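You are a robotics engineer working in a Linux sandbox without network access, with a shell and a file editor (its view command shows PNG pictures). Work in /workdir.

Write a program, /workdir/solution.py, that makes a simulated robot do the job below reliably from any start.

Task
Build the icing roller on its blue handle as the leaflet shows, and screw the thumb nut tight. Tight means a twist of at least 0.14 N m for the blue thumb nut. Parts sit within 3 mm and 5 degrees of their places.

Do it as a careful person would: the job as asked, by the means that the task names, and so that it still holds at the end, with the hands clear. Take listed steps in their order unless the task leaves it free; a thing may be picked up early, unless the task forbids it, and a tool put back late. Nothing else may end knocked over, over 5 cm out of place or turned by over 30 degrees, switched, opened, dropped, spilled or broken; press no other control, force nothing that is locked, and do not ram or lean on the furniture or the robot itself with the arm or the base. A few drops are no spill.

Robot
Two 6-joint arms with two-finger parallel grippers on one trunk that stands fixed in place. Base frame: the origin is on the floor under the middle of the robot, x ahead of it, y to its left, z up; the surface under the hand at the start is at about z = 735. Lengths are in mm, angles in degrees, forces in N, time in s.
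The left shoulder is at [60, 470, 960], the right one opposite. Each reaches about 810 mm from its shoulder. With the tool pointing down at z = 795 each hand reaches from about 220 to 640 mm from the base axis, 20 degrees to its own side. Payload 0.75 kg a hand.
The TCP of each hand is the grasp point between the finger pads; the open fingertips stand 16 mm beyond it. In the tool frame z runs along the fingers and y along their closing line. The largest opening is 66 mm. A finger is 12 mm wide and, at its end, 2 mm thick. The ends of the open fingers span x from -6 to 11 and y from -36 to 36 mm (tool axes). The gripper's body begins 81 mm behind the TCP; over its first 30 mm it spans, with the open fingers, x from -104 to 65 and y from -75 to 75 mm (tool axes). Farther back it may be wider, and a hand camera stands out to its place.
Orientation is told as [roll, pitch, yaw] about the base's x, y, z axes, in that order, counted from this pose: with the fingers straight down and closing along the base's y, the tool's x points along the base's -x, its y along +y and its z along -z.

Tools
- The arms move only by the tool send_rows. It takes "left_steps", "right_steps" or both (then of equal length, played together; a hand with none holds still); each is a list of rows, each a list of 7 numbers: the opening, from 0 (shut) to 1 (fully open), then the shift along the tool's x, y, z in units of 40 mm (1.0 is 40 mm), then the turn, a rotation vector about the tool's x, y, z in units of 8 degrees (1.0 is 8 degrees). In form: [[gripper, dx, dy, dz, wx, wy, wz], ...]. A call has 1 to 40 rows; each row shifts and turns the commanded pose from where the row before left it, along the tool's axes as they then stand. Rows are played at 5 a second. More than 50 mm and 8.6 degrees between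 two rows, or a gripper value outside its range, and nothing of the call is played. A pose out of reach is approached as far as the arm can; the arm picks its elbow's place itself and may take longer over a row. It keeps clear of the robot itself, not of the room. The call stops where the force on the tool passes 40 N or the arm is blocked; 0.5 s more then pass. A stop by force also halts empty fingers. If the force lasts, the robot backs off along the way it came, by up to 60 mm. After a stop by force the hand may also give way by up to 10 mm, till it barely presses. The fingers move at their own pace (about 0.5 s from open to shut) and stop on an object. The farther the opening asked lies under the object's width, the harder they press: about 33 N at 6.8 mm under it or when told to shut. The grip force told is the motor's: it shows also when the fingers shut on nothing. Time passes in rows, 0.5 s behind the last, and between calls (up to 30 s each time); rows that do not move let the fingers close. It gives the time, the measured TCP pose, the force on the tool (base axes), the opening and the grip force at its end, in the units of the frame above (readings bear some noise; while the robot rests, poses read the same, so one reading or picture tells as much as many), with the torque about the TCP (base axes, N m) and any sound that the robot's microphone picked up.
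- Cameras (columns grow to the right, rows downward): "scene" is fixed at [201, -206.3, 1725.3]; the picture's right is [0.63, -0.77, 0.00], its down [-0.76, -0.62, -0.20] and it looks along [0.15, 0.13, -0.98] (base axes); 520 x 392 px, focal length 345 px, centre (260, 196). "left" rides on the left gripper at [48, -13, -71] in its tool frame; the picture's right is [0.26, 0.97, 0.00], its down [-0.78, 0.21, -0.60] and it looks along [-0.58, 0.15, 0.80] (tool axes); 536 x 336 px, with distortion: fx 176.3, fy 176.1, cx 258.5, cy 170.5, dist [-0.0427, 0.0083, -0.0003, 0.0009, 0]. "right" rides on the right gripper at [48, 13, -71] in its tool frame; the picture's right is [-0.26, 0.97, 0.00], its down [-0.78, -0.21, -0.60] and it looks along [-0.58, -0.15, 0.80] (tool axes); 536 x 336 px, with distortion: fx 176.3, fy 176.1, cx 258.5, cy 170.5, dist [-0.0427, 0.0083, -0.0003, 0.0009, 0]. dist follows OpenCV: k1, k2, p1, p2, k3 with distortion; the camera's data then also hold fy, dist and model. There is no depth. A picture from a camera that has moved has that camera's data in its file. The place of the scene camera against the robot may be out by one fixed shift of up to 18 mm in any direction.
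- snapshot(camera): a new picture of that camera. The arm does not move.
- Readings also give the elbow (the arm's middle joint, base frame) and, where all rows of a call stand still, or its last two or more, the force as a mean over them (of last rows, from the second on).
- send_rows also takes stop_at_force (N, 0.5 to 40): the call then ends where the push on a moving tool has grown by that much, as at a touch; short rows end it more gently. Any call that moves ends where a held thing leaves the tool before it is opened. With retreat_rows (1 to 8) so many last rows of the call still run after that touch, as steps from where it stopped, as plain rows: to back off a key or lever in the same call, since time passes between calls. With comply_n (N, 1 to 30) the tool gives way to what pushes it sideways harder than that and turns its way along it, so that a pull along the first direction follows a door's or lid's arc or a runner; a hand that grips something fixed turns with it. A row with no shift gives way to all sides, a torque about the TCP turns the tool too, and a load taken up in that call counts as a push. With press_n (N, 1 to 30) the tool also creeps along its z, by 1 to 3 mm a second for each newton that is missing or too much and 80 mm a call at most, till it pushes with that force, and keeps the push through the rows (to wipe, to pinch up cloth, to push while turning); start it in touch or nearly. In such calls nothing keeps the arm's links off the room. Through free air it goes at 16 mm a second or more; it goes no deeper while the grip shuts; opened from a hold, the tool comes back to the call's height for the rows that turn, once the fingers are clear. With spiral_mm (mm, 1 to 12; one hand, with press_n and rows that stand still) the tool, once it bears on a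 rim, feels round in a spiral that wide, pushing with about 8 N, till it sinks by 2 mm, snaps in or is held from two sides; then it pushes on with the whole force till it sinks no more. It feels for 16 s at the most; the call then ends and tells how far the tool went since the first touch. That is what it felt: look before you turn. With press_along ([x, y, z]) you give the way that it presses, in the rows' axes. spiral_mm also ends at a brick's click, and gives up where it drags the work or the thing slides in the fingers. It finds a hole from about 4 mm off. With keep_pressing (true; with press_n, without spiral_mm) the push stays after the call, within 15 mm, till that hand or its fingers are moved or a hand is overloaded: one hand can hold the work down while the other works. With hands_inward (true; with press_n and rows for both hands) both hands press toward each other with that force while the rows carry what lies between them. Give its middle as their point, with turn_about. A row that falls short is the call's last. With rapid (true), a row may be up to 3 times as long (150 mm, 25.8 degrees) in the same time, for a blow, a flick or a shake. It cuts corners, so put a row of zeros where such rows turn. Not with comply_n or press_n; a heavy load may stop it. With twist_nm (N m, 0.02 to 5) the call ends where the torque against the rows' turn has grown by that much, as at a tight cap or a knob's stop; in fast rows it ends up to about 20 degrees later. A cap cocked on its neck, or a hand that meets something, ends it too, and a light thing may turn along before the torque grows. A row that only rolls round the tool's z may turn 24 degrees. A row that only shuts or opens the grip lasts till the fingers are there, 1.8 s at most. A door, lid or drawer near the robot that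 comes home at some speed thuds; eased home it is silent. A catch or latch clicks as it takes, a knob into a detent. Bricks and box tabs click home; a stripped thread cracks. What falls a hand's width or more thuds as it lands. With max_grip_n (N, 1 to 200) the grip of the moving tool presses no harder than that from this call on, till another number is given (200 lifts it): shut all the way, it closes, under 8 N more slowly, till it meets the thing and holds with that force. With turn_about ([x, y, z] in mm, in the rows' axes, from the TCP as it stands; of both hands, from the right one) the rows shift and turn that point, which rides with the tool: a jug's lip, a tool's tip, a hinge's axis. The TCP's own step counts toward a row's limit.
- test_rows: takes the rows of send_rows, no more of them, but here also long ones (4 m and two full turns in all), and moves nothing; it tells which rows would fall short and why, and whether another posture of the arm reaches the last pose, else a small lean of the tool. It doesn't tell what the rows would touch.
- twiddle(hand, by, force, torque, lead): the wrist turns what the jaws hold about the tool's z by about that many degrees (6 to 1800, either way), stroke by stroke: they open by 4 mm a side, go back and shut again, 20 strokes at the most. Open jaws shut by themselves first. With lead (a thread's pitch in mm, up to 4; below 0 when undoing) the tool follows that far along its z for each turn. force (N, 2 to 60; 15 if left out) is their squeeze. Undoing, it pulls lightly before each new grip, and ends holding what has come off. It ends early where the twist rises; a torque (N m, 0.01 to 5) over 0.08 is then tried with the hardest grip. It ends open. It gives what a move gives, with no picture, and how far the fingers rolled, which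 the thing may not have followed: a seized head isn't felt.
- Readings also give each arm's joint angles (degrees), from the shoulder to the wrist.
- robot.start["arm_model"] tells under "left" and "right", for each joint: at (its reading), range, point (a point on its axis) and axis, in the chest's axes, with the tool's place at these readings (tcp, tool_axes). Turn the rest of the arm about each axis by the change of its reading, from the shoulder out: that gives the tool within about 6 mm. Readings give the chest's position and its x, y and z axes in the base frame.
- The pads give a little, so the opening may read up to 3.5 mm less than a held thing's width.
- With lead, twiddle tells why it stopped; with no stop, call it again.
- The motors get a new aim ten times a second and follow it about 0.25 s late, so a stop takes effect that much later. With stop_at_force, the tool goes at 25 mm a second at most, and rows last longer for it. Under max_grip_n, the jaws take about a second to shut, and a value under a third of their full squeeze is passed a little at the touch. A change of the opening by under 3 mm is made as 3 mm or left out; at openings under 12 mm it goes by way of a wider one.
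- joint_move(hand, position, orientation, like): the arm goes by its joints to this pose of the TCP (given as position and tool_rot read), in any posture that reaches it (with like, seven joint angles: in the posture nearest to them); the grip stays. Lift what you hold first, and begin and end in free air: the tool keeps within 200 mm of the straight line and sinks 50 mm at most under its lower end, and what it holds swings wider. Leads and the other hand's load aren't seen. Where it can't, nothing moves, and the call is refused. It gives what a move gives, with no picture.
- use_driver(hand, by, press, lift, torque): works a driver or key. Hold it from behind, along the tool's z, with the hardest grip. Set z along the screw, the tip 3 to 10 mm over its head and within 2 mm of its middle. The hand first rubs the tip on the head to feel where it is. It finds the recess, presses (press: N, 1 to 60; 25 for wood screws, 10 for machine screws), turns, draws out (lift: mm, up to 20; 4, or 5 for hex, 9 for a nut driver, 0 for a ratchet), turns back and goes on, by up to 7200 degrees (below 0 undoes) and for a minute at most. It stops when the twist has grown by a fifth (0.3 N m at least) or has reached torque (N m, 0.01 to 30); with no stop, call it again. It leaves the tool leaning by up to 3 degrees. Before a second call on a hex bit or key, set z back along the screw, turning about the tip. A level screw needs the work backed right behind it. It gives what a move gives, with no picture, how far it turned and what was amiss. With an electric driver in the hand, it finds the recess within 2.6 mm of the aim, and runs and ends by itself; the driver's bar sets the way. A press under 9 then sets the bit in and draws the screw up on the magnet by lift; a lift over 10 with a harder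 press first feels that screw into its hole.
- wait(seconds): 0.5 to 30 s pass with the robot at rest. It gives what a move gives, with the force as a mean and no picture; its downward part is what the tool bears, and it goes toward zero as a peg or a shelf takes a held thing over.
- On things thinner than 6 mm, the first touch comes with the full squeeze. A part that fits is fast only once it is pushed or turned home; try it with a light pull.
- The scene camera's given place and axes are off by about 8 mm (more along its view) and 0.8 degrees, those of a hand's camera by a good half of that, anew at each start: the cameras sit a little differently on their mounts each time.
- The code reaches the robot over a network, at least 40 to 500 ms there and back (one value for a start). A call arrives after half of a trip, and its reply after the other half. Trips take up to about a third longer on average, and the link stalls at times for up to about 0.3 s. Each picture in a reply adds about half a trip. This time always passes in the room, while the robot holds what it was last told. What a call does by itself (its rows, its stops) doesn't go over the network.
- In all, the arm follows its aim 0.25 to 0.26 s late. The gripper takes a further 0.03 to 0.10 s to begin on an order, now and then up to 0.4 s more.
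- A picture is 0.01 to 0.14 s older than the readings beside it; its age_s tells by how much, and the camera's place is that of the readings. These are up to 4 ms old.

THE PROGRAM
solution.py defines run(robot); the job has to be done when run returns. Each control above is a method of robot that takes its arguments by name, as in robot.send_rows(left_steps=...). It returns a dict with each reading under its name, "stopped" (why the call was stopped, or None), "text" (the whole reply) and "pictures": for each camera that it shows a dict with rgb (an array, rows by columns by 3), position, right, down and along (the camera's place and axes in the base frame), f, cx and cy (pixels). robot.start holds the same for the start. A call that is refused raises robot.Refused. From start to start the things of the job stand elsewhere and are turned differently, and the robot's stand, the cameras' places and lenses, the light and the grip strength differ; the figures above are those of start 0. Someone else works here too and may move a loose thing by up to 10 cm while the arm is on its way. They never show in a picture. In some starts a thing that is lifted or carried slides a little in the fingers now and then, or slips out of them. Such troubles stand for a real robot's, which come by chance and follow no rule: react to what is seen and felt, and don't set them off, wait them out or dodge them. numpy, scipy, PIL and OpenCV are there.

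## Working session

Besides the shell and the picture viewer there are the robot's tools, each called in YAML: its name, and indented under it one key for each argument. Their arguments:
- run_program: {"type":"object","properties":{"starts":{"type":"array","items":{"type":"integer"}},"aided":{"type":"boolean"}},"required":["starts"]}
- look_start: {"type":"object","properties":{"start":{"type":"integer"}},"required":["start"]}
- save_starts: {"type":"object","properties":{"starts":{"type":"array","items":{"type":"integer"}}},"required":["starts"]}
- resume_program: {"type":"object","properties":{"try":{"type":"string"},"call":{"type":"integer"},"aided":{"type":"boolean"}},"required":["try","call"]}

Start 0 reads:
t: 0.0
left_position: [347.1, 71.3, 998.2]
left_tool_rot: [0.7, 0.4, -0.1]
left_ft_force: [-0.6, 0.4, -0.6]
left_wrist_torque: [-0.04, -0.02, -0.03]
left_opening: 66.0
left_grasp_force: 0.1
left_joint angles: [54.3, 28.2, 0.0, 61.4, 0.0, 91.2, 54.2]
left_elbow: [172.8, 312.0, 1196.1]
right_position: [406.0, -294.9, 1042.3]
right_tool_rot: [-0.2, 0.6, 0.1]
right_ft_force: [0.5, 1.1, 0.2]
right_wrist_torque: [0.02, -0.03, -0.01]
right_opening: 66.0
right_grasp_force: 0.0
right_joint angles: [26.8, 5.9, 0.0, 86.1, 0.1, 88.7, 26.6]
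right_elbow: [139.9, -429.0, 1252.0]
chest position: [0.1, 0.1, 959.9]
chest axes: [[1.0, 0.0, 0.0], [0.0, 1.0, 0.0], [0.0, 0.0, 1.0]]
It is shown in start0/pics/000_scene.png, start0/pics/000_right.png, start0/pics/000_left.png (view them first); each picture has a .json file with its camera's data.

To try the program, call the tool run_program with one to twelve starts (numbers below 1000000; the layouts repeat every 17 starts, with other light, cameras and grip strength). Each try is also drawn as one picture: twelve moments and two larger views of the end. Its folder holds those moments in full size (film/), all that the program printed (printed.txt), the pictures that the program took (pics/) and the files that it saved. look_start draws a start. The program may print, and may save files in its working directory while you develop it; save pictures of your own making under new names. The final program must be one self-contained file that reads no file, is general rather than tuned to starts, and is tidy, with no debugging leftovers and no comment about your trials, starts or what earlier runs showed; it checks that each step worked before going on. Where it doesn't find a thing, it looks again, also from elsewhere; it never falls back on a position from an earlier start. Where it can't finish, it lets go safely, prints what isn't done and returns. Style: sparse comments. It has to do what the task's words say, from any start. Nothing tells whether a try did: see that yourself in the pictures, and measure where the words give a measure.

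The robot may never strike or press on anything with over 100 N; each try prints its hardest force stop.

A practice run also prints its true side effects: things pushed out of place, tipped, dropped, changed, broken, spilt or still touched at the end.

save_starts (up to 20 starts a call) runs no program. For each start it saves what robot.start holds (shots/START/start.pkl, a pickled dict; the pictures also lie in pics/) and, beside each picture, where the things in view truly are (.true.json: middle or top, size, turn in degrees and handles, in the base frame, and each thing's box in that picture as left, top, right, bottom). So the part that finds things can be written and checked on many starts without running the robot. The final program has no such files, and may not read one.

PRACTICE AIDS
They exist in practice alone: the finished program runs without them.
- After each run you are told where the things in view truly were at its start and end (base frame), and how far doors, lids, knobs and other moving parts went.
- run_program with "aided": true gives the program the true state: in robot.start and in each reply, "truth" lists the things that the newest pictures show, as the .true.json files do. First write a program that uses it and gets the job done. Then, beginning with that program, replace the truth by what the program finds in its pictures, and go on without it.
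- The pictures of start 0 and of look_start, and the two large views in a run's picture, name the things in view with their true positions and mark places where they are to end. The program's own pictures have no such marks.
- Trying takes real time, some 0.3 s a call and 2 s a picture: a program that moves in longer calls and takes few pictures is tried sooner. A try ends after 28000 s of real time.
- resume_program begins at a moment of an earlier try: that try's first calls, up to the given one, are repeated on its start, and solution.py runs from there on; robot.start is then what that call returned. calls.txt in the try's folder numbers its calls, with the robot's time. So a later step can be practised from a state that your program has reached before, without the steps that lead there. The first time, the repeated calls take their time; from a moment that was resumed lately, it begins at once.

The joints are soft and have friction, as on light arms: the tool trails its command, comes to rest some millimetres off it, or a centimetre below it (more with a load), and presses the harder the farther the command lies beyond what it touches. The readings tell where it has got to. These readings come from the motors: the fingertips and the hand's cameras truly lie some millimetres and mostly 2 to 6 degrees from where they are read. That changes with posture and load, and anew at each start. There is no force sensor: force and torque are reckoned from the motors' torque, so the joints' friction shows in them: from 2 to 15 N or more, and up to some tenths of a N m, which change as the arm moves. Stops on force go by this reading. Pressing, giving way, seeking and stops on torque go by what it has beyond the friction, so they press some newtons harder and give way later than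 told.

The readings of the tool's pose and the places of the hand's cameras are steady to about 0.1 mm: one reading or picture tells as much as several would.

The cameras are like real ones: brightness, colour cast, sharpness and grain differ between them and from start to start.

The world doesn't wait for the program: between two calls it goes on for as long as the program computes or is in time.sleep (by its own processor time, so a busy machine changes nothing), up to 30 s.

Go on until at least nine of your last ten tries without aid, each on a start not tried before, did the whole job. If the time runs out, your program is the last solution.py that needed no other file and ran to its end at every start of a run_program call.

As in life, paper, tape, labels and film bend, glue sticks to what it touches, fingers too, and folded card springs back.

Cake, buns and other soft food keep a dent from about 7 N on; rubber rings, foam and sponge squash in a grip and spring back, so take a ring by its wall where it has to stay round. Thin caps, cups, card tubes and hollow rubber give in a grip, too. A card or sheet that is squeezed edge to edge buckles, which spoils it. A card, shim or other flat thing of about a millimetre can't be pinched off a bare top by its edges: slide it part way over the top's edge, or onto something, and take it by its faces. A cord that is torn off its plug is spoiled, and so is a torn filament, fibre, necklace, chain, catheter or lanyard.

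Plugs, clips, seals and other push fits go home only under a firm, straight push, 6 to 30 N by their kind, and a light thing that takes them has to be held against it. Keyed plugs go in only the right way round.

```bash
cd /workdir; ls -laR . | head -50; cat start0/pics/*.json; nproc; free -g; python3 -c "import numpy, scipy, cv2; print(numpy.__version__, scipy.__version__, cv2.__version__)"
```

```text
.:
total 16
drwxr-xr-x  4 agent agent 4096 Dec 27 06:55 .
drwxr-xr-x 22 root  root  4096 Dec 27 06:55 ..
drwxr-xr-x  2 agent agent 4096 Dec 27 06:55 pics
drwxr-xr-x  3 agent agent 4096 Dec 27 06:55 start0

./pics:
total 8
drwxr-xr-x 2 agent agent 4096 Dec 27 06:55 .
drwxr-xr-x 4 agent agent 4096 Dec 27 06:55 ..

./start0:
total 12
drwxr-xr-x 3 agent agent 4096 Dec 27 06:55 .
drwxr-xr-x 4 agent agent 4096 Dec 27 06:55 ..
drwxr-xr-x 2 agent agent 4096 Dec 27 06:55 pics

./start0/pics:
total 836
drwxr-xr-x 2 agent agent   4096 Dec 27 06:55 .
drwxr-xr-x 3 agent agent   4096 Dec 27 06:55 ..
-rw-r--r-- 1 agent agent    274 Jan  1  1970 000_left.json
-rw-r--r-- 1 agent agent 255657 Jan  1  1970 000_left.png
-rw-r--r-- 1 agent agent    276 Jan  1  1970 000_right.json
-rw-r--r-- 1 agent agent 251186 Jan  1  1970 000_right.png
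-rw-r--r-- 1 agent agent    197 Jan  1  1970 000_scene.json
-rw-r--r-- 1 agent agent 320757 Jan  1  1970 000_scene.png
{"position": [299.9, 56.7, 1069.5], "right": [-0.2538, 0.9672, 0.0138], "down": [0.7805, 0.1964, 0.5936], "along": [0.5714, 0.1614, -0.8047], "f": 176.3, "cx": 258.5, "cy": 170.5, "fy": 176.1, "dist": [-0.0427, 0.0083, -0.0003, 0.0009, 0], "model": "radial", "age_s": 0.044}{"position": [358.2, -282.9, 1113.1], "right": [0.2554, 0.9669, -0.0063], "down": [0.7823, -0.2028, 0.589], "along": [0.5683, -0.1554, -0.8081], "f": 176.3, "cx": 258.5, "cy": 170.5, "fy": 176.1, "dist": [-0.0427, 0.0083, -0.0003, 0.0009, 0], "model": "radial", "age_s": 0.05}{"position": [201.0, -206.3, 1725.3], "right": [0.6338, -0.7735, 0.0], "down": [-0.7583, -0.6213, -0.1976], "along": [0.1528, 0.1252, -0.9803], "f": 344.9, "cx": 260.0, "cy": 196.0, "age_s": 0.044}2
               total        used        free      shared  buff/cache   available
Mem:               3           0           3           0           0           3
Swap:              0           0           0
2.3.5 1.16.1 4.12.0
```

View /workdir/start0/pics/000_scene.png

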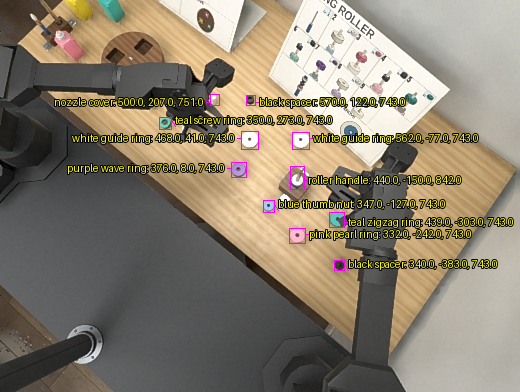

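View /workdir/start0/pics/000_right.png

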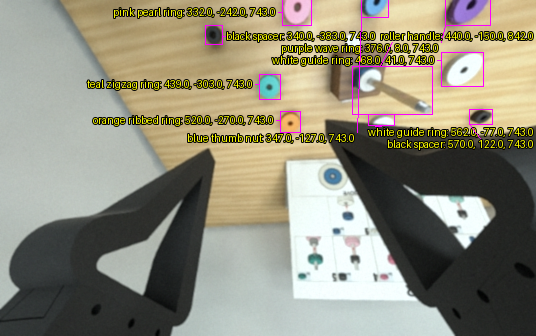

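View /workdir/start0/pics/000_left.png

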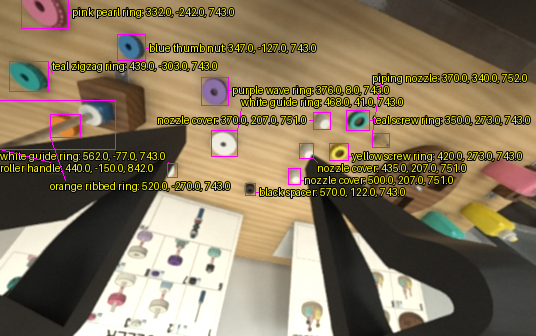

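save_starts:
  starts: [0,1,2,3,4,5,6,7,8,9,10,11,12,13,14,15,16]

```text
shots/0: start.pkl, pics/000_scene.true.json, pics/000_right.true.json, pics/000_left.true.json
shots/1: start.pkl, pics/000_scene.true.json, pics/000_right.true.json, pics/000_left.true.json
shots/2: start.pkl, pics/000_scene.true.json, pics/000_right.true.json, pics/000_left.true.json
shots/3: start.pkl, pics/000_scene.true.json, pics/000_right.true.json, pics/000_left.true.json
shots/4: start.pkl, pics/000_scene.true.json, pics/000_right.true.json, pics/000_left.true.json
shots/5: start.pkl, pics/000_scene.true.json, pics/000_right.true.json, pics/000_left.true.json
shots/6: start.pkl, pics/000_scene.true.json, pics/000_right.true.json, pics/000_left.true.json
shots/7: start.pkl, pics/000_scene.true.json, pics/000_right.true.json, pics/000_left.true.json
shots/8: start.pkl, pics/000_scene.true.json, pics/000_right.true.json, pics/000_left.true.json
shots/9: start.pkl, pics/000_scene.true.json, pics/000_right.true.json, pics/000_left.true.json
shots/10: start.pkl, pics/000_scene.true.json, pics/000_right.true.json, pics/000_left.true.json
shots/11: start.pkl, pics/000_scene.true.json, pics/000_right.true.json, pics/000_left.true.json
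shots/12: start.pkl, pics/000_scene.true.json, pics/000_right.true.json, pics/000_left.true.json
shots/13: start.pkl, pics/000_scene.true.json, pics/000_right.true.json, pics/000_left.true.json
shots/14: start.pkl, pics/000_scene.true.json, pics/000_right.true.json, pics/000_left.true.json
shots/15: start.pkl, pics/000_scene.true.json, pics/000_right.true.json, pics/000_left.true.json
shots/16: start.pkl, pics/000_scene.true.json, pics/000_right.true.json, pics/000_left.true.json
```

```bash
cd /workdir; ls -R shots/0; cat shots/0/pics/000_scene.true.json; echo; python3 -c "
import pickle
d=pickle.load(open('shots/0/start.pkl','rb'))
for k,v in d.items():
    if k=='pictures':
        for c,p in v.items(): print(c,{a:(b if a!='rgb' else b.shape) for a,b in p.items()})
    else: print(k,':',v)
"
```

```text
shots/0:
pics
start.pkl

shots/0/pics:
000_left.json
000_left.png
000_left.true.json
000_right.json
000_right.png
000_right.true.json
000_scene.json
000_scene.png
000_scene.true.json
{"time_s": 0.0, "things": [{"name": "white guide ring", "centre": [562.0, -77.0, 743.0], "size": [50.0, 50.0, 16.0], "yaw": -29.0, "tilt": 0, "foot_top_z": [735.0, 751.0], "box": [292, 132, 309, 149]}, {"name": "pink pearl ring", "centre": [332.0, -242.0, 743.0], "size": [44.0, 42.0, 16.0], "yaw": -49.0, "tilt": 0, "foot_top_z": [735.0, 751.0], "box": [289, 228, 305, 243]}, {"name": "black spacer", "centre": [340.0, -383.0, 743.0], "size": [26.0, 25.0, 16.0], "yaw": 58.0, "tilt": 0, "foot_top_z": [735.0, 751.0], "box": [334, 260, 344, 270]}, {"name": "teal zigzag ring", "centre": [439.0, -303.0, 743.0], "size": [44.0, 42.0, 16.0], "yaw": 49.0, "tilt": 0, "foot_top_z": [735.0, 751.0], "box": [329, 212, 344, 227]}, {"name": "black spacer", "centre": [570.0, 122.0, 743.0], "size": [26.0, 25.0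, 16.0], "yaw": -139.0, "tilt": 0, "foot_top_z": [735.0, 751.0], "box": [246, 95, 255, 105]}, {"name": "purple wave ring", "centre": [376.0, 8.0, 743.0], "size": [44.0, 42.0, 16.0], "yaw": -108.0, "tilt": 0, "foot_top_z": [735.0, 751.0], "box": [231, 162, 246, 177]}, {"name": "white guide ring", "centre": [468.0, 41.0, 743.0], "size": [50.0, 50.0, 16.0], "yaw": 110.0, "tilt": 0, "foot_top_z": [735.0, 751.0], "box": [241, 131, 258, 149]}, {"name": "blue thumb nut", "centre": [347.0, -127.0, 743.0], "size": [31.0, 29.0, 17.0], "yaw": -16.0, "tilt": 0, "foot_top_z": [735.0, 752.0], "box": [263, 200, 274, 212]}, {"name": "nozzle cover", "centre": [370.0, 207.0, 751.0], "size": [25.0, 24.0, 31.0], "yaw": -90.0, "tilt": 0, "foot_top_z": [735.0, 766.0]}, {"name": "roller handle", "centre": [440.0, -150.0, 842.0], "size": [30.0, 30.0, 204.0], "yaw": -90.0, "tilt": 0, "foot_top_z": [740.0, 944.0], "box": [290, 166, 304, 189]}, {"name": "nozzle cover", "centre": [435.0, 207.0, 751.0], "size": [25.0, 24.0, 31.0], "yaw": -90.0, "tilt": 0, "foot_top_z": [735.0, 766.0]}, {"name": "orange ribbed ring", "centre": [520.0, -270.0, 743.0], "size": [44.0, 42.0, 16.0], "yaw": -90.0, "tilt": 0, "foot_top_z": [735.0, 751.0]}, {"name": "nozzle cover", "centre": [500.0, 207.0, 751.0], "size": [25.0, 24.0, 31.0], "yaw": -90.0, "tilt": 0, "foot_top_z": [735.0, 766.0], "box": [210, 94, 219, 105]}, {"name": "teal screw ring", "centre": [350.0, 273.0, 743.0], "size": [33.0, 33.0, 16.0], "yaw": -90.0, "tilt": 0, "foot_top_z": [735.0, 751.0], "box": [159, 117, 171, 129]}, {"name": "yellow screw ring", "centre": [420.0, 273.0, 743.0], "size": [33.0, 33.0, 16.0], "yaw": -90.0, "tilt": 0, "foot_top_z": [735.0, 751.0]}, {"name": "piping nozzle", "centre": [370.0, 340.0, 752.0], "size": [22.0, 21.0, 34.0],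 "yaw": -90.0, "tilt": 0, "foot_top_z": [735.0, 769.0]}]}
stopped : None
text : t: 0.0
left_position: [347.1, 71.3, 998.2]
left_tool_rot: [0.7, 0.4, -0.1]
left_ft_force: [-0.6, 0.4, -0.6]
left_wrist_torque: [-0.04, -0.02, -0.03]
left_opening: 66.0
left_grasp_force: 0.1
left_joint angles: [54.3, 28.2, 0.0, 61.4, 0.0, 91.2, 54.2]
left_elbow: [172.8, 312.0, 1196.1]
right_position: [406.0, -294.9, 1042.3]
right_tool_rot: [-0.2, 0.6, 0.1]
right_ft_force: [0.5, 1.1, 0.2]
right_wrist_torque: [0.02, -0.03, -0.01]
right_opening: 66.0
right_grasp_force: 0.0
right_joint angles: [26.8, 5.9, 0.0, 86.1, 0.1, 88.7, 26.6]
right_elbow: [139.9, -429.0, 1252.0]
chest position: [0.1, 0.1, 959.9]
chest axes: [[1.0, 0.0, 0.0], [0.0, 1.0, 0.0], [0.0, 0.0, 1.0]]
t : 0.0
left_position : [347.1, 71.3, 998.2]
left_tool_rot : [0.7, 0.4, -0.1]
left_ft_force : [-0.6, 0.4, -0.6]
left_wrist_torque : [-0.04, -0.02, -0.03]
left_opening : 66.0
left_grasp_force : 0.1
left_joint angles : [54.3, 28.2, 0.0, 61.4, 0.0, 91.2, 54.2]
left_elbow : [172.8, 312.0, 1196.1]
right_position : [406.0, -294.9, 1042.3]
right_tool_rot : [-0.2, 0.6, 0.1]
right_ft_force : [0.5, 1.1, 0.2]
right_wrist_torque : [0.02, -0.03, -0.01]
right_opening : 66.0
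right_grasp_force : 0.0
right_joint angles : [26.8, 5.9, 0.0, 86.1, 0.1, 88.7, 26.6]
right_elbow : [139.9, -429.0, 1252.0]
chest position : [0.1, 0.1, 959.9]
chest axes : [[1.0, 0.0, 0.0], [0.0, 1.0, 0.0], [0.0, 0.0, 1.0]]
scene {'position': array([ 201. , -206.3, 1725.3]), 'right': array([ 0.6338, -0.7735,  0.    ]), 'down': array([-0.7583, -0.6213, -0.1976]), 'along': array([ 0.1528,  0.1252, -0.9803]), 'f': 344.9, 'cx': 260.0, 'cy': 196.0, 'age_s': 0.044, 'rgb': (392, 520, 3)}
right {'position': array([ 358.2, -282.9, 1113.1]), 'right': array([ 0.2554,  0.9669, -0.0063]), 'down': array([ 0.7823, -0.2028,  0.589 ]), 'along': array([ 0.5683, -0.1554, -0.8081]), 'f': 176.3, 'cx': 258.5, 'cy': 170.5, 'fy': 176.1, 'dist': array([-0.0427,  0.0083, -0.0003,  0.0009,  0.    ]), 'model': 'radial', 'age_s': 0.05, 'rgb': (336, 536, 3)}
left {'position': array([ 299.9,   56.7, 1069.5]), 'right': array([-0.2538,  0.9672,  0.0138]), 'down': array([0.7805, 0.1964, 0.5936]), 'along': array([ 0.5714,  0.1614, -0.8047]), 'f': 176.3, 'cx': 258.5, 'cy': 170.5, 'fy': 176.1, 'dist': array([-0.0427,  0.0083, -0.0003,  0.0009,  0.    ]), 'model': 'radial', 'age_s': 0.044, 'rgb': (336, 536, 3)}
arm_model : {'left': {'at': [54.27, 28.22, 0.0, 61.43, -0.04, 91.19, 54.16], 'range': [[-175.0, 175.0], [-104.0, 70.0], [0.0, 0.0], [2.0, 178.0], [-175.0, 175.0], [-105.0, 126.0], [-175.0, 175.0]], 'point': [[60.0, 470.0, -48.0], [60.0, 470.0, 0.0], [60.0, 470.0, 0.0], [173.5, 312.3, 236.2], [290.3, 149.9, 237.4], [348.7, 68.7, 238.0], [347.8, 70.0, 133.3]], 'axis': [[0.0, 0.0, -1.0], [0.8117, 0.584, 0.0], [0.0, 0.0, 0.0], [0.8117, 0.584, 0.0], [-0.584, 0.8117, -0.0061], [0.8117, 0.584, 0.0007], [0.008, -0.0123, 0.9999]], 'slides': [False, False, False, False, False, False, False], 'tcp': [347.2, 71.2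, 38.3], 'tool_axes': [[-1.0, 0.0011, 0.0072], [0.0012, 0.9999, 0.0123], [-0.0072, 0.0123, -0.9999]]}, 'right': {'at': [26.79, 5.92, 0.0, 86.07, 0.1, 88.71, 26.63], 'range': [[-175.0, 175.0], [-104.0, 70.0], [0.0, 0.0], [2.0, 178.0], [-175.0, 175.0], [-105.0, 126.0], [-175.0, 175.0]], 'point': [[60.0, -470.0, -48.1], [60.0, -470.0, 0.0], [60.0, -470.0, 0.0], [140.5, -429.4, 292.3], [318.9, -339.3, 285.3], [408.1, -294.2, 281.9], [406.9, -294.6, 177.1]], 'axis': [[0.0, 0.0, 1.0], [-0.4507, 0.8927, 0.0], [0.0, 0.0, 0.0], [-0.4507, 0.8927, 0.0], [0.8921, 0.4505, -0.0347], [-0.4507, 0.8927, 0.0018], [-0.0117, -0.0039, -0.9999]], 'slides': [False, False, False, False, False, False, False], 'tcp': [405.9, -295.0, 82.1], 'tool_axes': [[-0.9999, -0.002, 0.0109], [-0.002, 1.0, -0.0039], [-0.0109, -0.0039, -0.9999]]}}
```

```bash
cd /workdir; python3 -c "
import json,pickle
for s in range(17):
    d=pickle.load(open(f'shots/{s}/start.pkl','rb'))
    print('---',s,d['left_position'],d['right_position'],d['pictures']['scene']['position'],d['pictures']['scene']['along'],d['pictures']['scene']['f'],d['pictures']['right']['f'], d['chest position'])
    seen={}
    for c in ['scene','left','right']:
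        for t in json.load(open(f'shots/{s}/pics/000_{c}.true.json'))['things']:
            seen[(t['name'],tuple(t['centre']))]=t
    for k,t in sorted(seen.items()): print('   ',t['name'],t['centre'],t['size'],t['yaw'],t['foot_top_z'])
"
```

```text
--- 0 [347.1, 71.3, 998.2] [406.0, -294.9, 1042.3] [ 201.  -206.3 1725.3] [ 0.1528  0.1252 -0.9803] 344.9 176.3 [0.1, 0.1, 959.9]
    black spacer [340.0, -383.0, 743.0] [26.0, 25.0, 16.0] 58.0 [735.0, 751.0]
    black spacer [570.0, 122.0, 743.0] [26.0, 25.0, 16.0] -139.0 [735.0, 751.0]
    blue thumb nut [347.0, -127.0, 743.0] [31.0, 29.0, 17.0] -16.0 [735.0, 752.0]
    nozzle cover [370.0, 207.0, 751.0] [25.0, 24.0, 31.0] -90.0 [735.0, 766.0]
    nozzle cover [435.0, 207.0, 751.0] [25.0, 24.0, 31.0] -90.0 [735.0, 766.0]
    nozzle cover [500.0, 207.0, 751.0] [25.0, 24.0, 31.0] -90.0 [735.0, 766.0]
    orange ribbed ring [520.0, -270.0, 743.0] [44.0, 42.0, 16.0] -90.0 [735.0, 751.0]
    pink pearl ring [332.0, -242.0, 743.0] [44.0, 42.0, 16.0] -49.0 [735.0, 751.0]
    piping nozzle [370.0, 340.0, 752.0] [22.0, 21.0, 34.0] -90.0 [735.0, 769.0]
    purple wave ring [376.0, 8.0, 743.0] [44.0, 42.0, 16.0] -108.0 [735.0, 751.0]
    roller handle [440.0, -150.0, 842.0] [30.0, 30.0, 204.0] -90.0 [740.0, 944.0]
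    teal screw ring [350.0, 273.0, 743.0] [33.0, 33.0, 16.0] -90.0 [735.0, 751.0]
    teal zigzag ring [439.0, -303.0, 743.0] [44.0, 42.0, 16.0] 49.0 [735.0, 751.0]
    white guide ring [468.0, 41.0, 743.0] [50.0, 50.0, 16.0] 110.0 [735.0, 751.0]
    white guide ring [562.0, -77.0, 743.0] [50.0, 50.0, 16.0] -29.0 [735.0, 751.0]
    yellow screw ring [420.0, 273.0, 743.0] [33.0, 33.0, 16.0] -90.0 [735.0, 751.0]
--- 1 [349.4, 55.8, 998.3] [320.7, -269.9, 1118.9] [ 225.8  104.5 1718. ] [ 0.1554 -0.2858 -0.9456] 533.1 176.3 [0.1, 0.0, 960.0]
    black spacer [364.0, -254.0, 743.0] [26.0, 25.0, 16.0] 90.0 [735.0, 751.0]
    black spacer [539.0, -198.0, 743.0] [26.0, 25.0, 16.0] 120.0 [735.0, 751.0]
    blue thumb nut [379.0, -374.0, 743.0] [31.0, 29.0, 17.0] 97.0 [735.0, 752.0]
    nozzle cover [320.0, 207.0, 751.0] [25.0, 24.0, 31.0] -90.0 [735.0, 766.0]
    nozzle cover [385.0, 207.0, 751.0] [25.0, 24.0, 31.0] -90.0 [735.0, 766.0]
    nozzle cover [450.0, 207.0, 751.0] [25.0, 24.0, 31.0] -90.0 [735.0, 766.0]
    pink pearl ring [548.0, -116.0, 743.0] [44.0, 42.0, 16.0] -170.0 [735.0, 751.0]
    pink screw ring [440.0, 273.0, 743.0] [33.0, 33.0, 16.0] -90.0 [735.0, 751.0]
    piping nozzle [385.0, 340.0, 752.0] [22.0, 21.0, 34.0] -90.0 [735.0, 769.0]
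    purple wave ring [472.0, -62.0, 743.0] [44.0, 42.0, 16.0] 43.0 [735.0, 751.0]
    roller handle [390.0, -150.0, 842.0] [30.0, 30.0, 204.0] -90.0 [740.0, 944.0]
    teal screw ring [300.0, 273.0, 743.0] [33.0, 33.0, 16.0] -90.0 [735.0, 751.0]
    teal zigzag ring [289.0, -459.0, 743.0] [44.0, 42.0, 16.0] 52.0 [735.0, 751.0]
    white guide ring [306.0, -230.0, 743.0] [50.0, 50.0, 16.0] 2.0 [735.0, 751.0]
    white guide ring [536.0, 113.0, 743.0] [50.0, 50.0, 16.0] -115.0 [735.0, 751.0]
    yellow screw ring [370.0, 273.0, 743.0] [33.0, 33.0, 16.0] -90.0 [735.0, 751.0]
--- 2 [351.3, 47.6, 998.4] [308.1, -175.0, 1091.9] [ 247.1  640.8 1205.2] [ 0.0687 -0.8907 -0.4493] 465.5 176.3 [-0.1, 0.3, 960.0]
    black spacer [325.0, -235.0, 743.0] [26.0, 25.0, 16.0] 106.0 [735.0, 751.0]
    black spacer [521.0, -21.0, 743.0] [26.0, 25.0, 16.0] 172.0 [735.0, 751.0]
    blue thumb nut [460.0, -406.0, 743.0] [31.0, 29.0, 17.0] -173.0 [735.0, 752.0]
    nozzle cover [320.0, 207.0, 751.0] [25.0, 24.0, 31.0] -90.0 [735.0, 766.0]
    nozzle cover [385.0, 207.0, 751.0] [25.0, 24.0, 31.0] -90.0 [735.0, 766.0]
    nozzle cover [450.0, 207.0, 751.0] [25.0, 24.0, 31.0] -90.0 [735.0, 766.0]
    pink pearl ring [463.0, 86.0, 743.0] [44.0, 42.0, 16.0] -53.0 [735.0, 751.0]
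    pink screw ring [440.0, 273.0, 743.0] [33.0, 33.0, 16.0] -90.0 [735.0, 751.0]
    piping nozzle [320.0, 340.0, 752.0] [22.0, 21.0, 34.0] -90.0 [735.0, 769.0]
    purple wave ring [261.0, -216.0, 743.0] [44.0, 42.0, 16.0] -125.0 [735.0, 751.0]
    roller handle [390.0, -150.0, 842.0] [30.0, 30.0, 204.0] -90.0 [740.0, 944.0]
    teal screw ring [300.0, 273.0, 743.0] [33.0, 33.0, 16.0] -90.0 [735.0, 751.0]
    teal zigzag ring [462.0, -344.0, 743.0] [44.0, 42.0, 16.0] -116.0 [735.0, 751.0]
    white guide ring [289.0, 127.0, 743.0] [50.0, 50.0, 16.0] -20.0 [735.0, 751.0]
    white guide ring [495.0, -157.0, 743.0] [50.0, 50.0, 16.0] 160.0 [735.0, 751.0]
    yellow screw ring [370.0, 273.0, 743.0] [33.0, 33.0, 16.0] -90.0 [735.0, 751.0]
--- 3 [353.5, 13.5, 997.5] [358.0, -299.7, 1081.4] [1.9000e+00 3.6300e+01 2.0437e+03] [ 0.2534 -0.138  -0.9575] 527.8 176.3 [-0.1, 0.0, 960.1]
    black spacer [260.0, 53.0, 743.0] [26.0, 25.0, 16.0] 18.0 [735.0, 751.0]
    black spacer [530.0, -56.0, 743.0] [26.0, 25.0, 16.0] 47.0 [735.0, 751.0]
    blue thumb nut [384.0, -38.0, 743.0] [31.0, 29.0, 17.0] 29.0 [735.0, 752.0]
    nozzle cover [370.0, 207.0, 751.0] [25.0, 24.0, 31.0] -90.0 [735.0, 766.0]
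    nozzle cover [435.0, 207.0, 751.0] [25.0, 24.0, 31.0] -90.0 [735.0, 766.0]
    nozzle cover [500.0, 207.0, 751.0] [25.0, 24.0, 31.0] -90.0 [735.0, 766.0]
    orange ribbed ring [520.0, -270.0, 743.0] [44.0, 42.0, 16.0] -90.0 [735.0, 751.0]
    pink pearl ring [594.0, -63.0, 743.0] [44.0, 42.0, 16.0] -46.0 [735.0, 751.0]
    pink screw ring [490.0, 273.0, 743.0] [33.0, 33.0, 16.0] -90.0 [735.0, 751.0]
    purple wave ring [446.0, 16.0, 743.0] [44.0, 42.0, 16.0] -78.0 [735.0, 751.0]
    roller handle [440.0, -150.0, 842.0] [30.0, 30.0, 204.0] -90.0 [740.0, 944.0]
    teal screw ring [350.0, 273.0, 743.0] [33.0, 33.0, 16.0] -90.0 [735.0, 751.0]
    teal zigzag ring [552.0, -203.0, 743.0] [44.0, 42.0, 16.0] 120.0 [735.0, 751.0]
    white guide ring [297.0, -79.0, 743.0] [50.0, 50.0, 16.0] -134.0 [735.0, 751.0]
    white guide ring [403.0, -339.0, 743.0] [50.0, 50.0, 16.0] -22.0 [735.0, 751.0]
    yellow screw ring [420.0, 273.0, 743.0] [33.0, 33.0, 16.0] -90.0 [735.0, 751.0]
--- 4 [326.6, 262.5, 1128.4] [299.3, -470.3, 1037.4] [  33.5  -45.  1782.6] [ 0.3688 -0.0157 -0.9294] 415.6 176.3 [0.0, 0.1, 960.1]
    black spacer [332.0, 351.0, 743.0] [26.0, 25.0, 16.0] -166.0 [735.0, 751.0]
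    black spacer [593.0, -60.0, 743.0] [26.0, 25.0, 16.0] 130.0 [735.0, 751.0]
    blue thumb nut [452.0, 99.0, 743.0] [31.0, 29.0, 17.0] 142.0 [735.0, 752.0]
    orange ribbed ring [523.0, 141.0, 743.0] [44.0, 42.0, 16.0] -45.0 [735.0, 751.0]
    pink pearl ring [498.0, 231.0, 743.0] [44.0, 42.0, 16.0] 23.0 [735.0, 751.0]
    purple wave ring [399.0, -54.0, 743.0] [44.0, 42.0, 16.0] 168.0 [735.0, 751.0]
    roller handle [382.0, 170.0, 842.0] [30.0, 30.0, 204.0] -45.0 [740.0, 944.0]
    teal zigzag ring [290.0, 197.0, 743.0] [44.0, 42.0, 16.0] 180.0 [735.0, 751.0]
    white guide ring [236.0, 40.0, 743.0] [50.0, 50.0, 16.0] -60.0 [735.0, 751.0]
    white guide ring [550.0, 25.0, 743.0] [50.0, 50.0, 16.0] -110.0 [735.0, 751.0]
--- 5 [346.4, 74.3, 998.0] [342.0, -241.1, 1074.9] [ 150.2  -88.3 2076.9] [ 0.1969 -0.0117 -0.9804] 538.5 176.3 [-0.1, -0.0, 960.1]
    black spacer [415.0, -80.0, 743.0] [26.0, 25.0, 16.0] 100.0 [735.0, 751.0]
    black spacer [590.0, -161.0, 743.0] [26.0, 25.0, 16.0] 10.0 [735.0, 751.0]
    blue thumb nut [348.0, -125.0, 743.0] [31.0, 29.0, 17.0] 121.0 [735.0, 752.0]
    nozzle cover [420.0, 207.0, 751.0] [25.0, 24.0, 31.0] -90.0 [735.0, 766.0]
    nozzle cover [485.0, 207.0, 751.0] [25.0, 24.0, 31.0] -90.0 [735.0, 766.0]
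    nozzle cover [550.0, 207.0, 751.0] [25.0, 24.0, 31.0] -90.0 [735.0, 766.0]
    pink pearl ring [555.0, 92.0, 743.0] [44.0, 42.0, 16.0] -110.0 [735.0, 751.0]
    pink screw ring [540.0, 273.0, 743.0] [33.0, 33.0, 16.0] -90.0 [735.0, 751.0]
    piping nozzle [420.0, 340.0, 752.0] [22.0, 21.0, 34.0] -90.0 [735.0, 769.0]
    purple wave ring [517.0, -50.0, 743.0] [44.0, 42.0, 16.0] 132.0 [735.0, 751.0]
    roller handle [490.0, -150.0, 842.0] [30.0, 30.0, 204.0] -90.0 [740.0, 944.0]
    teal screw ring [400.0, 273.0, 743.0] [33.0, 33.0, 16.0] -90.0 [735.0, 751.0]
    teal zigzag ring [397.0, -309.0, 743.0] [44.0, 42.0, 16.0] -84.0 [735.0, 751.0]
    white guide ring [324.0, -10.0, 743.0] [50.0, 50.0, 16.0] 1.0 [735.0, 751.0]
    white guide ring [406.0, 15.0, 743.0] [50.0, 50.0, 16.0] -67.0 [735.0, 751.0]
    yellow screw ring [470.0, 273.0, 743.0] [33.0, 33.0, 16.0] -90.0 [735.0, 751.0]
--- 6 [347.2, 70.8, 998.0] [365.9, -345.3, 1023.5] [  21.5 -106.5 1734.7] [ 0.3173  0.0043 -0.9483] 488.0 176.3 [0.1, -0.2, 959.9]
    black spacer [272.0, 90.0, 743.0] [26.0, 25.0, 16.0] -119.0 [735.0, 751.0]
    black spacer [293.0, -57.0, 743.0] [26.0, 25.0, 16.0] 2.0 [735.0, 751.0]
    blue thumb nut [390.0, -348.0, 743.0] [31.0, 29.0, 17.0] -131.0 [735.0, 752.0]
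    nozzle cover [320.0, 207.0, 751.0] [25.0, 24.0, 31.0] -90.0 [735.0, 766.0]
    nozzle cover [385.0, 207.0, 751.0] [25.0, 24.0, 31.0] -90.0 [735.0, 766.0]
    nozzle cover [450.0, 207.0, 751.0] [25.0, 24.0, 31.0] -90.0 [735.0, 766.0]
    orange ribbed ring [470.0, -270.0, 743.0] [44.0, 42.0, 16.0] -90.0 [735.0, 751.0]
    pink pearl ring [502.0, 29.0, 743.0] [44.0, 42.0, 16.0] -127.0 [735.0, 751.0]
    pink screw ring [440.0, 273.0, 743.0] [33.0, 33.0, 16.0] -90.0 [735.0, 751.0]
    purple wave ring [275.0, -253.0, 743.0] [44.0, 42.0, 16.0] -3.0 [735.0, 751.0]
    roller handle [390.0, -150.0, 842.0] [30.0, 30.0, 204.0] -90.0 [740.0, 944.0]
    teal screw ring [300.0, 273.0, 743.0] [33.0, 33.0, 16.0] -90.0 [735.0, 751.0]
    teal zigzag ring [291.0, -391.0, 743.0] [44.0, 42.0, 16.0] 30.0 [735.0, 751.0]
    white guide ring [351.0, -277.0, 743.0] [50.0, 50.0, 16.0] -167.0 [735.0, 751.0]
    white guide ring [485.0, -76.0, 743.0] [50.0, 50.0, 16.0] 145.0 [735.0, 751.0]
    yellow screw ring [370.0, 273.0, 743.0] [33.0, 33.0, 16.0] -90.0 [735.0, 751.0]
--- 7 [343.8, 86.6, 1030.4] [339.4, -244.1, 1067.6] [  47.9 -153.6 1735.9] [ 0.3186  0.0707 -0.9453] 429.1 176.3 [-0.1, 0.1, 960.0]
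    black spacer [314.0, 84.0, 743.0] [26.0, 25.0, 16.0] 177.0 [735.0, 751.0]
    black spacer [346.0, 23.0, 743.0] [26.0, 25.0, 16.0] 129.0 [735.0, 751.0]
    blue thumb nut [362.0, -222.0, 743.0] [31.0, 29.0, 17.0] -148.0 [735.0, 752.0]
    nozzle cover [370.0, 207.0, 751.0] [25.0, 24.0, 31.0] -90.0 [735.0, 766.0]
    nozzle cover [435.0, 207.0, 751.0] [25.0, 24.0, 31.0] -90.0 [735.0, 766.0]
    nozzle cover [500.0, 207.0, 751.0] [25.0, 24.0, 31.0] -90.0 [735.0, 766.0]
    orange ribbed ring [520.0, -270.0, 743.0] [44.0, 42.0, 16.0] -90.0 [735.0, 751.0]
    pink pearl ring [495.0, 114.0, 743.0] [44.0, 42.0, 16.0] -147.0 [735.0, 751.0]
    pink screw ring [490.0, 273.0, 743.0] [33.0, 33.0, 16.0] -90.0 [735.0, 751.0]
    purple wave ring [548.0, 34.0, 743.0] [44.0, 42.0, 16.0] -63.0 [735.0, 751.0]
    roller handle [440.0, -150.0, 842.0] [30.0, 30.0, 204.0] -90.0 [740.0, 944.0]
    teal screw ring [350.0, 273.0, 743.0] [33.0, 33.0, 16.0] -90.0 [735.0, 751.0]
    teal zigzag ring [563.0, -157.0, 743.0] [44.0, 42.0, 16.0] 131.0 [735.0, 751.0]
    white guide ring [273.0, -155.0, 743.0] [50.0, 50.0, 16.0] 5.0 [735.0, 751.0]
    white guide ring [432.0, -62.0, 743.0] [50.0, 50.0, 16.0] -69.0 [735.0, 751.0]
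    yellow screw ring [420.0, 273.0, 743.0] [33.0, 33.0, 16.0] -90.0 [735.0, 751.0]
--- 8 [316.3, 452.9, 1131.3] [299.1, -470.2, 1037.8] [ 301.5 -241.1 1816.4] [ 0.092   0.3936 -0.9147] 538.5 176.3 [0.0, -0.1, 960.0]
    black spacer [296.0, 408.0, 743.0] [26.0, 25.0, 16.0] 148.0 [735.0, 751.0]
    black spacer [547.0, 50.0, 743.0] [26.0, 25.0, 16.0] -149.0 [735.0, 751.0]
    blue thumb nut [432.0, 324.0, 743.0] [31.0, 29.0, 17.0] -137.0 [735.0, 752.0]
    nozzle cover [207.0, 500.0, 751.0] [25.0, 24.0, 31.0] -45.0 [735.0, 766.0]
    pink pearl ring [211.0, 227.0, 743.0] [44.0, 42.0, 16.0] -37.0 [735.0, 751.0]
    purple wave ring [465.0, 82.0, 743.0] [44.0, 42.0, 16.0] -146.0 [735.0, 751.0]
    roller handle [417.0, 205.0, 842.0] [30.0, 30.0, 204.0] -45.0 [740.0, 944.0]
    teal zigzag ring [484.0, -37.0, 743.0] [44.0, 42.0, 16.0] 42.0 [735.0, 751.0]
    white guide ring [271.0, 107.0, 743.0] [50.0, 50.0, 16.0] -21.0 [735.0, 751.0]
    white guide ring [297.0, 278.0, 743.0] [50.0, 50.0, 16.0] -81.0 [735.0, 751.0]
--- 9 [353.9, 3.0, 996.8] [339.5, -408.6, 1034.9] [-140.1  445.8 1260.3] [ 0.5629 -0.7113 -0.4209] 530.5 176.3 [0.3, -0.1, 960.0]
    black spacer [354.0, -45.0, 743.0] [26.0, 25.0, 16.0] 58.0 [735.0, 751.0]
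    black spacer [418.0, -265.0, 743.0] [26.0, 25.0, 16.0] -59.0 [735.0, 751.0]
    blue thumb nut [325.0, -275.0, 743.0] [31.0, 29.0, 17.0] -15.0 [735.0, 752.0]
    nozzle cover [320.0, 157.0, 751.0] [25.0, 24.0, 31.0] -90.0 [735.0, 766.0]
    nozzle cover [385.0, 157.0, 751.0] [25.0, 24.0, 31.0] -90.0 [735.0, 766.0]
    nozzle cover [450.0, 157.0, 751.0] [25.0, 24.0, 31.0] -90.0 [735.0, 766.0]
    orange ribbed ring [470.0, -320.0, 743.0] [44.0, 42.0, 16.0] -90.0 [735.0, 751.0]
    pink pearl ring [234.0, -228.0, 743.0] [44.0, 42.0, 16.0] 41.0 [735.0, 751.0]
    pink screw ring [440.0, 223.0, 743.0] [33.0, 33.0, 16.0] -90.0 [735.0, 751.0]
    purple wave ring [331.0, 44.0, 743.0] [44.0, 42.0, 16.0] 154.0 [735.0, 751.0]
    roller handle [390.0, -200.0, 842.0] [30.0, 30.0, 204.0] -90.0 [740.0, 944.0]
    teal screw ring [300.0, 223.0, 743.0] [33.0, 33.0, 16.0] -90.0 [735.0, 751.0]
    teal zigzag ring [245.0, -340.0, 743.0] [44.0, 42.0, 16.0] 128.0 [735.0, 751.0]
    white guide ring [230.0, 27.0, 743.0] [50.0, 50.0, 16.0] -114.0 [735.0, 751.0]
    white guide ring [388.0, -338.0, 743.0] [50.0, 50.0, 16.0] -169.0 [735.0, 751.0]
    yellow screw ring [370.0, 223.0, 743.0] [33.0, 33.0, 16.0] -90.0 [735.0, 751.0]
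--- 10 [287.8, 36.0, 1040.4] [385.6, -361.7, 1085.4] [  96.7  -95.5 1739.2] [ 0.288  -0.0942 -0.953 ] 434.6 176.3 [0.1, 0.1, 959.9]
    black spacer [338.0, -22.0, 743.0] [26.0, 25.0, 16.0] 76.0 [735.0, 751.0]
    black spacer [407.0, -106.0, 743.0] [26.0, 25.0, 16.0] -96.0 [735.0, 751.0]
    blue thumb nut [530.0, -210.0, 743.0] [31.0, 29.0, 17.0] -139.0 [735.0, 752.0]
    nozzle cover [420.0, 207.0, 751.0] [25.0, 24.0, 31.0] -90.0 [735.0, 766.0]
    nozzle cover [485.0, 207.0, 751.0] [25.0, 24.0, 31.0] -90.0 [735.0, 766.0]
    nozzle cover [550.0, 207.0, 751.0] [25.0, 24.0, 31.0] -90.0 [735.0, 766.0]
    orange ribbed ring [570.0, -270.0, 743.0] [44.0, 42.0, 16.0] -90.0 [735.0, 751.0]
    pink pearl ring [547.0, -72.0, 743.0] [44.0, 42.0, 16.0] 10.0 [735.0, 751.0]
    purple wave ring [363.0, -366.0, 743.0] [44.0, 42.0, 16.0] -5.0 [735.0, 751.0]
    roller handle [490.0, -150.0, 842.0] [30.0, 30.0, 204.0] -90.0 [740.0, 944.0]
    teal zigzag ring [614.0, -374.0, 743.0] [44.0, 42.0, 16.0] 152.0 [735.0, 751.0]
    white guide ring [369.0, 88.0, 743.0] [50.0, 50.0, 16.0] 52.0 [735.0, 751.0]
    white guide ring [445.0, -447.0, 743.0] [50.0, 50.0, 16.0] -21.0 [735.0, 751.0]
    yellow screw ring [470.0, 273.0, 743.0] [33.0, 33.0, 16.0] -90.0 [735.0, 751.0]
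--- 11 [289.4, 22.8, 1068.6] [287.0, -207.8, 1115.1] [ 252.2 -429.8 1707.2] [ 0.1993  0.3736 -0.9059] 507.3 176.3 [0.0, 0.1, 960.1]
    black spacer [373.0, -163.0, 743.0] [26.0, 25.0, 16.0] -127.0 [735.0, 751.0]
    black spacer [520.0, -29.0, 743.0] [26.0, 25.0, 16.0] -18.0 [735.0, 751.0]
    blue thumb nut [457.0, -66.0, 743.0] [31.0, 29.0, 17.0] 26.0 [735.0, 752.0]
    nozzle cover [420.0, 207.0, 751.0] [25.0, 24.0, 31.0] -90.0 [735.0, 766.0]
    nozzle cover [485.0, 207.0, 751.0] [25.0, 24.0, 31.0] -90.0 [735.0, 766.0]
    nozzle cover [550.0, 207.0, 751.0] [25.0, 24.0, 31.0] -90.0 [735.0, 766.0]
    pink pearl ring [627.0, -186.0, 743.0] [44.0, 42.0, 16.0] 68.0 [735.0, 751.0]
    purple wave ring [338.0, -102.0, 743.0] [44.0, 42.0, 16.0] -16.0 [735.0, 751.0]
    roller handle [490.0, -150.0, 842.0] [30.0, 30.0, 204.0] -90.0 [740.0, 944.0]
    teal screw ring [400.0, 273.0, 743.0] [33.0, 33.0, 16.0] -90.0 [735.0, 751.0]
    teal zigzag ring [470.0, -380.0, 743.0] [44.0, 42.0, 16.0] -122.0 [735.0, 751.0]
    white guide ring [427.0, 47.0, 743.0] [50.0, 50.0, 16.0] -121.0 [735.0, 751.0]
    white guide ring [497.0, -277.0, 743.0] [50.0, 50.0, 16.0] -144.0 [735.0, 751.0]
    yellow screw ring [470.0, 273.0, 743.0] [33.0, 33.0, 16.0] -90.0 [735.0, 751.0]
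--- 12 [350.9, 46.1, 998.6] [383.9, -407.5, 1088.3] [ 153.2 -171.  1754.2] [ 0.1909 -0.0161 -0.9815] 503.1 176.3 [-0.2, 0.1, 960.0]
    black spacer [314.0, -143.0, 743.0] [26.0, 25.0, 16.0] 26.0 [735.0, 751.0]
    black spacer [423.0, -75.0, 743.0] [26.0, 25.0, 16.0] 139.0 [735.0, 751.0]
    blue thumb nut [302.0, -17.0, 743.0] [31.0, 29.0, 17.0] -29.0 [735.0, 752.0]
    nozzle cover [320.0, 207.0, 751.0] [25.0, 24.0, 31.0] -90.0 [735.0, 766.0]
    nozzle cover [385.0, 207.0, 751.0] [25.0, 24.0, 31.0] -90.0 [735.0, 766.0]
    nozzle cover [450.0, 207.0, 751.0] [25.0, 24.0, 31.0] -90.0 [735.0, 766.0]
    orange ribbed ring [470.0, -270.0, 743.0] [44.0, 42.0, 16.0] -90.0 [735.0, 751.0]
    pink pearl ring [229.0, -18.0, 743.0] [44.0, 42.0, 16.0] 8.0 [735.0, 751.0]
    pink screw ring [440.0, 273.0, 743.0] [33.0, 33.0, 16.0] -90.0 [735.0, 751.0]
    purple wave ring [382.0, -240.0, 743.0] [44.0, 42.0, 16.0] 45.0 [735.0, 751.0]
    roller handle [390.0, -150.0, 842.0] [30.0, 30.0, 204.0] -90.0 [740.0, 944.0]
    teal screw ring [300.0, 273.0, 743.0] [33.0, 33.0, 16.0] -90.0 [735.0, 751.0]
    teal zigzag ring [458.0, -374.0, 743.0] [44.0, 42.0, 16.0] -79.0 [735.0, 751.0]
    white guide ring [336.0, -402.0, 743.0] [50.0, 50.0, 16.0] -141.0 [735.0, 751.0]
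    white guide ring [461.0, 22.0, 743.0] [50.0, 50.0, 16.0] 145.0 [735.0, 751.0]
    yellow screw ring [370.0, 273.0, 743.0] [33.0, 33.0, 16.0] -90.0 [735.0, 751.0]
--- 13 [332.2, 124.0, 1051.8] [377.2, -181.8, 999.6] [ 184.3  -38.  1738.8] [ 0.1791 -0.1185 -0.9767] 375.1 176.3 [0.1, -0.0, 960.0]
    black spacer [378.0, -327.0, 743.0] [26.0, 25.0, 16.0] -122.0 [735.0, 751.0]
    black spacer [471.0, 158.0, 743.0] [26.0, 25.0, 16.0] -3.0 [735.0, 751.0]
    blue thumb nut [332.0, -100.0, 743.0] [31.0, 29.0, 17.0] -119.0 [735.0, 752.0]
    nozzle cover [420.0, 207.0, 751.0] [25.0, 24.0, 31.0] -90.0 [735.0, 766.0]
    nozzle cover [485.0, 207.0, 751.0] [25.0, 24.0, 31.0] -90.0 [735.0, 766.0]
    nozzle cover [550.0, 207.0, 751.0] [25.0, 24.0, 31.0] -90.0 [735.0, 766.0]
    orange ribbed ring [570.0, -270.0, 743.0] [44.0, 42.0, 16.0] -90.0 [735.0, 751.0]
    pink pearl ring [623.0, -104.0, 743.0] [44.0, 42.0, 16.0] 32.0 [735.0, 751.0]
    piping nozzle [420.0, 340.0, 752.0] [22.0, 21.0, 34.0] -90.0 [735.0, 769.0]
    purple wave ring [411.0, -197.0, 743.0] [44.0, 42.0, 16.0] -20.0 [735.0, 751.0]
    roller handle [490.0, -150.0, 842.0] [30.0, 30.0, 204.0] -90.0 [740.0, 944.0]
    teal screw ring [400.0, 273.0, 743.0] [33.0, 33.0, 16.0] -90.0 [735.0, 751.0]
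    teal zigzag ring [461.0, -27.0, 743.0] [44.0, 42.0, 16.0] 147.0 [735.0, 751.0]
    white guide ring [341.0, 85.0, 743.0] [50.0, 50.0, 16.0] 140.0 [735.0, 751.0]
    white guide ring [359.0, -19.0, 743.0] [50.0, 50.0, 16.0] -89.0 [735.0, 751.0]
    yellow screw ring [470.0, 273.0, 743.0] [33.0, 33.0, 16.0] -90.0 [735.0, 751.0]
--- 14 [349.5, 56.8, 1019.2] [406.2, -354.5, 1061.9] [ -17.8 -316.  1690.1] [ 0.3509  0.2282 -0.9082] 525.0 176.3 [-0.0, 0.0, 960.0]
    black spacer [296.0, 113.0, 743.0] [26.0, 25.0, 16.0] -138.0 [735.0, 751.0]
    black spacer [453.0, -77.0, 743.0] [26.0, 25.0, 16.0] -134.0 [735.0, 751.0]
    blue thumb nut [259.0, -305.0, 743.0] [31.0, 29.0, 17.0] 6.0 [735.0, 752.0]
    nozzle cover [320.0, 207.0, 751.0] [25.0, 24.0, 31.0] -90.0 [735.0, 766.0]
    nozzle cover [385.0, 207.0, 751.0] [25.0, 24.0, 31.0] -90.0 [735.0, 766.0]
    nozzle cover [450.0, 207.0, 751.0] [25.0, 24.0, 31.0] -90.0 [735.0, 766.0]
    orange ribbed ring [470.0, -270.0, 743.0] [44.0, 42.0, 16.0] -90.0 [735.0, 751.0]
    pink pearl ring [374.0, -243.0, 743.0] [44.0, 42.0, 16.0] -139.0 [735.0, 751.0]
    purple wave ring [231.0, -157.0, 743.0] [44.0, 42.0, 16.0] 52.0 [735.0, 751.0]
    roller handle [390.0, -150.0, 842.0] [30.0, 30.0, 204.0] -90.0 [740.0, 944.0]
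    roller leaflet [633.0, -249.0, 868.0] [420.0, 193.0, 265.0] -85.0 [735.0, 1000.0]
    teal screw ring [300.0, 273.0, 743.0] [33.0, 33.0, 16.0] -90.0 [735.0, 751.0]
    teal zigzag ring [342.0, -47.0, 743.0] [44.0, 42.0, 16.0] -18.0 [735.0, 751.0]
    white guide ring [259.0, 38.0, 743.0] [50.0, 50.0, 16.0] -26.0 [735.0, 751.0]
    white guide ring [308.0, -435.0, 743.0] [50.0, 50.0, 16.0] 24.0 [735.0, 751.0]
    yellow screw ring [370.0, 273.0, 743.0] [33.0, 33.0, 16.0] -90.0 [735.0, 751.0]
--- 15 [340.3, 96.8, 1029.8] [303.6, -182.6, 1115.1] [ 154.6 -284.2 1740.9] [ 0.3005  0.1906 -0.9345] 527.4 176.3 [-0.0, -0.1, 960.2]
    black spacer [334.0, -23.0, 743.0] [26.0, 25.0, 16.0] 176.0 [735.0, 751.0]
    black spacer [360.0, 56.0, 743.0] [26.0, 25.0, 16.0] -131.0 [735.0, 751.0]
    blue thumb nut [298.0, -186.0, 743.0] [31.0, 29.0, 17.0] -134.0 [735.0, 752.0]
    nozzle cover [320.0, 207.0, 751.0] [25.0, 24.0, 31.0] -90.0 [735.0, 766.0]
    nozzle cover [385.0, 207.0, 751.0] [25.0, 24.0, 31.0] -90.0 [735.0, 766.0]
    nozzle cover [450.0, 207.0, 751.0] [25.0, 24.0, 31.0] -90.0 [735.0, 766.0]
    pink pearl ring [564.0, -269.0, 743.0] [44.0, 42.0, 16.0] 168.0 [735.0, 751.0]
    pink screw ring [440.0, 273.0, 743.0] [33.0, 33.0, 16.0] -90.0 [735.0, 751.0]
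    piping nozzle [320.0, 340.0, 752.0] [22.0, 21.0, 34.0] -90.0 [735.0, 769.0]
    purple wave ring [282.0, -119.0, 743.0] [44.0, 42.0, 16.0] -164.0 [735.0, 751.0]
    roller handle [390.0, -150.0, 842.0] [30.0, 30.0, 204.0] -90.0 [740.0, 944.0]
    teal screw ring [300.0, 273.0, 743.0] [33.0, 33.0, 16.0] -90.0 [735.0, 751.0]
    teal zigzag ring [546.0, -194.0, 743.0] [44.0, 42.0, 16.0] -72.0 [735.0, 751.0]
    white guide ring [389.0, -467.0, 743.0] [50.0, 50.0, 16.0] 81.0 [735.0, 751.0]
    white guide ring [528.0, 128.0, 743.0] [50.0, 50.0, 16.0] -165.0 [735.0, 751.0]
    yellow screw ring [370.0, 273.0, 743.0] [33.0, 33.0, 16.0] -90.0 [735.0, 751.0]
--- 16 [353.7, 18.3, 997.2] [433.2, -401.4, 1022.3] [ 142.5 -216.6 1733.5] [ 0.2437  0.017  -0.9697] 517.3 176.3 [-0.1, 0.0, 960.1]
    black spacer [441.0, -2.0, 743.0] [26.0, 25.0, 16.0] 94.0 [735.0, 751.0]
    black spacer [474.0, -371.0, 743.0] [26.0, 25.0, 16.0] -13.0 [735.0, 751.0]
    blue thumb nut [460.0, -267.0, 743.0] [31.0, 29.0, 17.0] -163.0 [735.0, 752.0]
    nozzle cover [370.0, 207.0, 751.0] [25.0, 24.0, 31.0] -90.0 [735.0, 766.0]
    nozzle cover [435.0, 207.0, 751.0] [25.0, 24.0, 31.0] -90.0 [735.0, 766.0]
    nozzle cover [500.0, 207.0, 751.0] [25.0, 24.0, 31.0] -90.0 [735.0, 766.0]
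    orange ribbed ring [520.0, -270.0, 743.0] [44.0, 42.0, 16.0] -90.0 [735.0, 751.0]
    pink pearl ring [552.0, 66.0, 743.0] [44.0, 42.0, 16.0] 163.0 [735.0, 751.0]
    purple wave ring [375.0, 61.0, 743.0] [44.0, 42.0, 16.0] -7.0 [735.0, 751.0]
    roller handle [440.0, -150.0, 842.0] [30.0, 30.0, 204.0] -90.0 [740.0, 944.0]
    roller leaflet [718.0, -264.0, 868.0] [420.0, 193.0, 265.0] -85.0 [735.0, 1000.0]
    teal screw ring [350.0, 273.0, 743.0] [33.0, 33.0, 16.0] -90.0 [735.0, 751.0]
    teal zigzag ring [541.0, -355.0, 743.0] [44.0, 42.0, 16.0] 11.0 [735.0, 751.0]
    white guide ring [360.0, -251.0, 743.0] [50.0, 50.0, 16.0] 106.0 [735.0, 751.0]
    white guide ring [360.0, -91.0, 743.0] [50.0, 50.0, 16.0] 145.0 [735.0, 751.0]
    yellow screw ring [420.0, 273.0, 743.0] [33.0, 33.0, 16.0] -90.0 [735.0, 751.0]
```

```bash
cd /workdir; mkdir -p view; python3 -c "
import cv2,numpy as np,pickle
ims=[]
for s in range(17):
    d=pickle.load(open(f'shots/{s}/start.pkl','rb'))
    im=d['pictures']['scene']['rgb'][:,:,::-1].copy()
    cv2.putText(im,str(s),(5,25),0,0.9,(0,0,255),2)
    ims.append(im)
ims.append(ims[0]*0)
cv2.imwrite('view/a.png',np.vstack([np.hstack(ims[i*3:i*3+3]) for i in range(3)]))
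cv2.imwrite('view/b.png',np.vstack([np.hstack(ims[i*3:i*3+3]) for i in range(3,6)]))
cv2.imwrite('view/c.png',cv2.resize(ims[0],None,fx=3,fy=3,interpolation=cv2.INTER_CUBIC))
"
```

```text
(no output)
```

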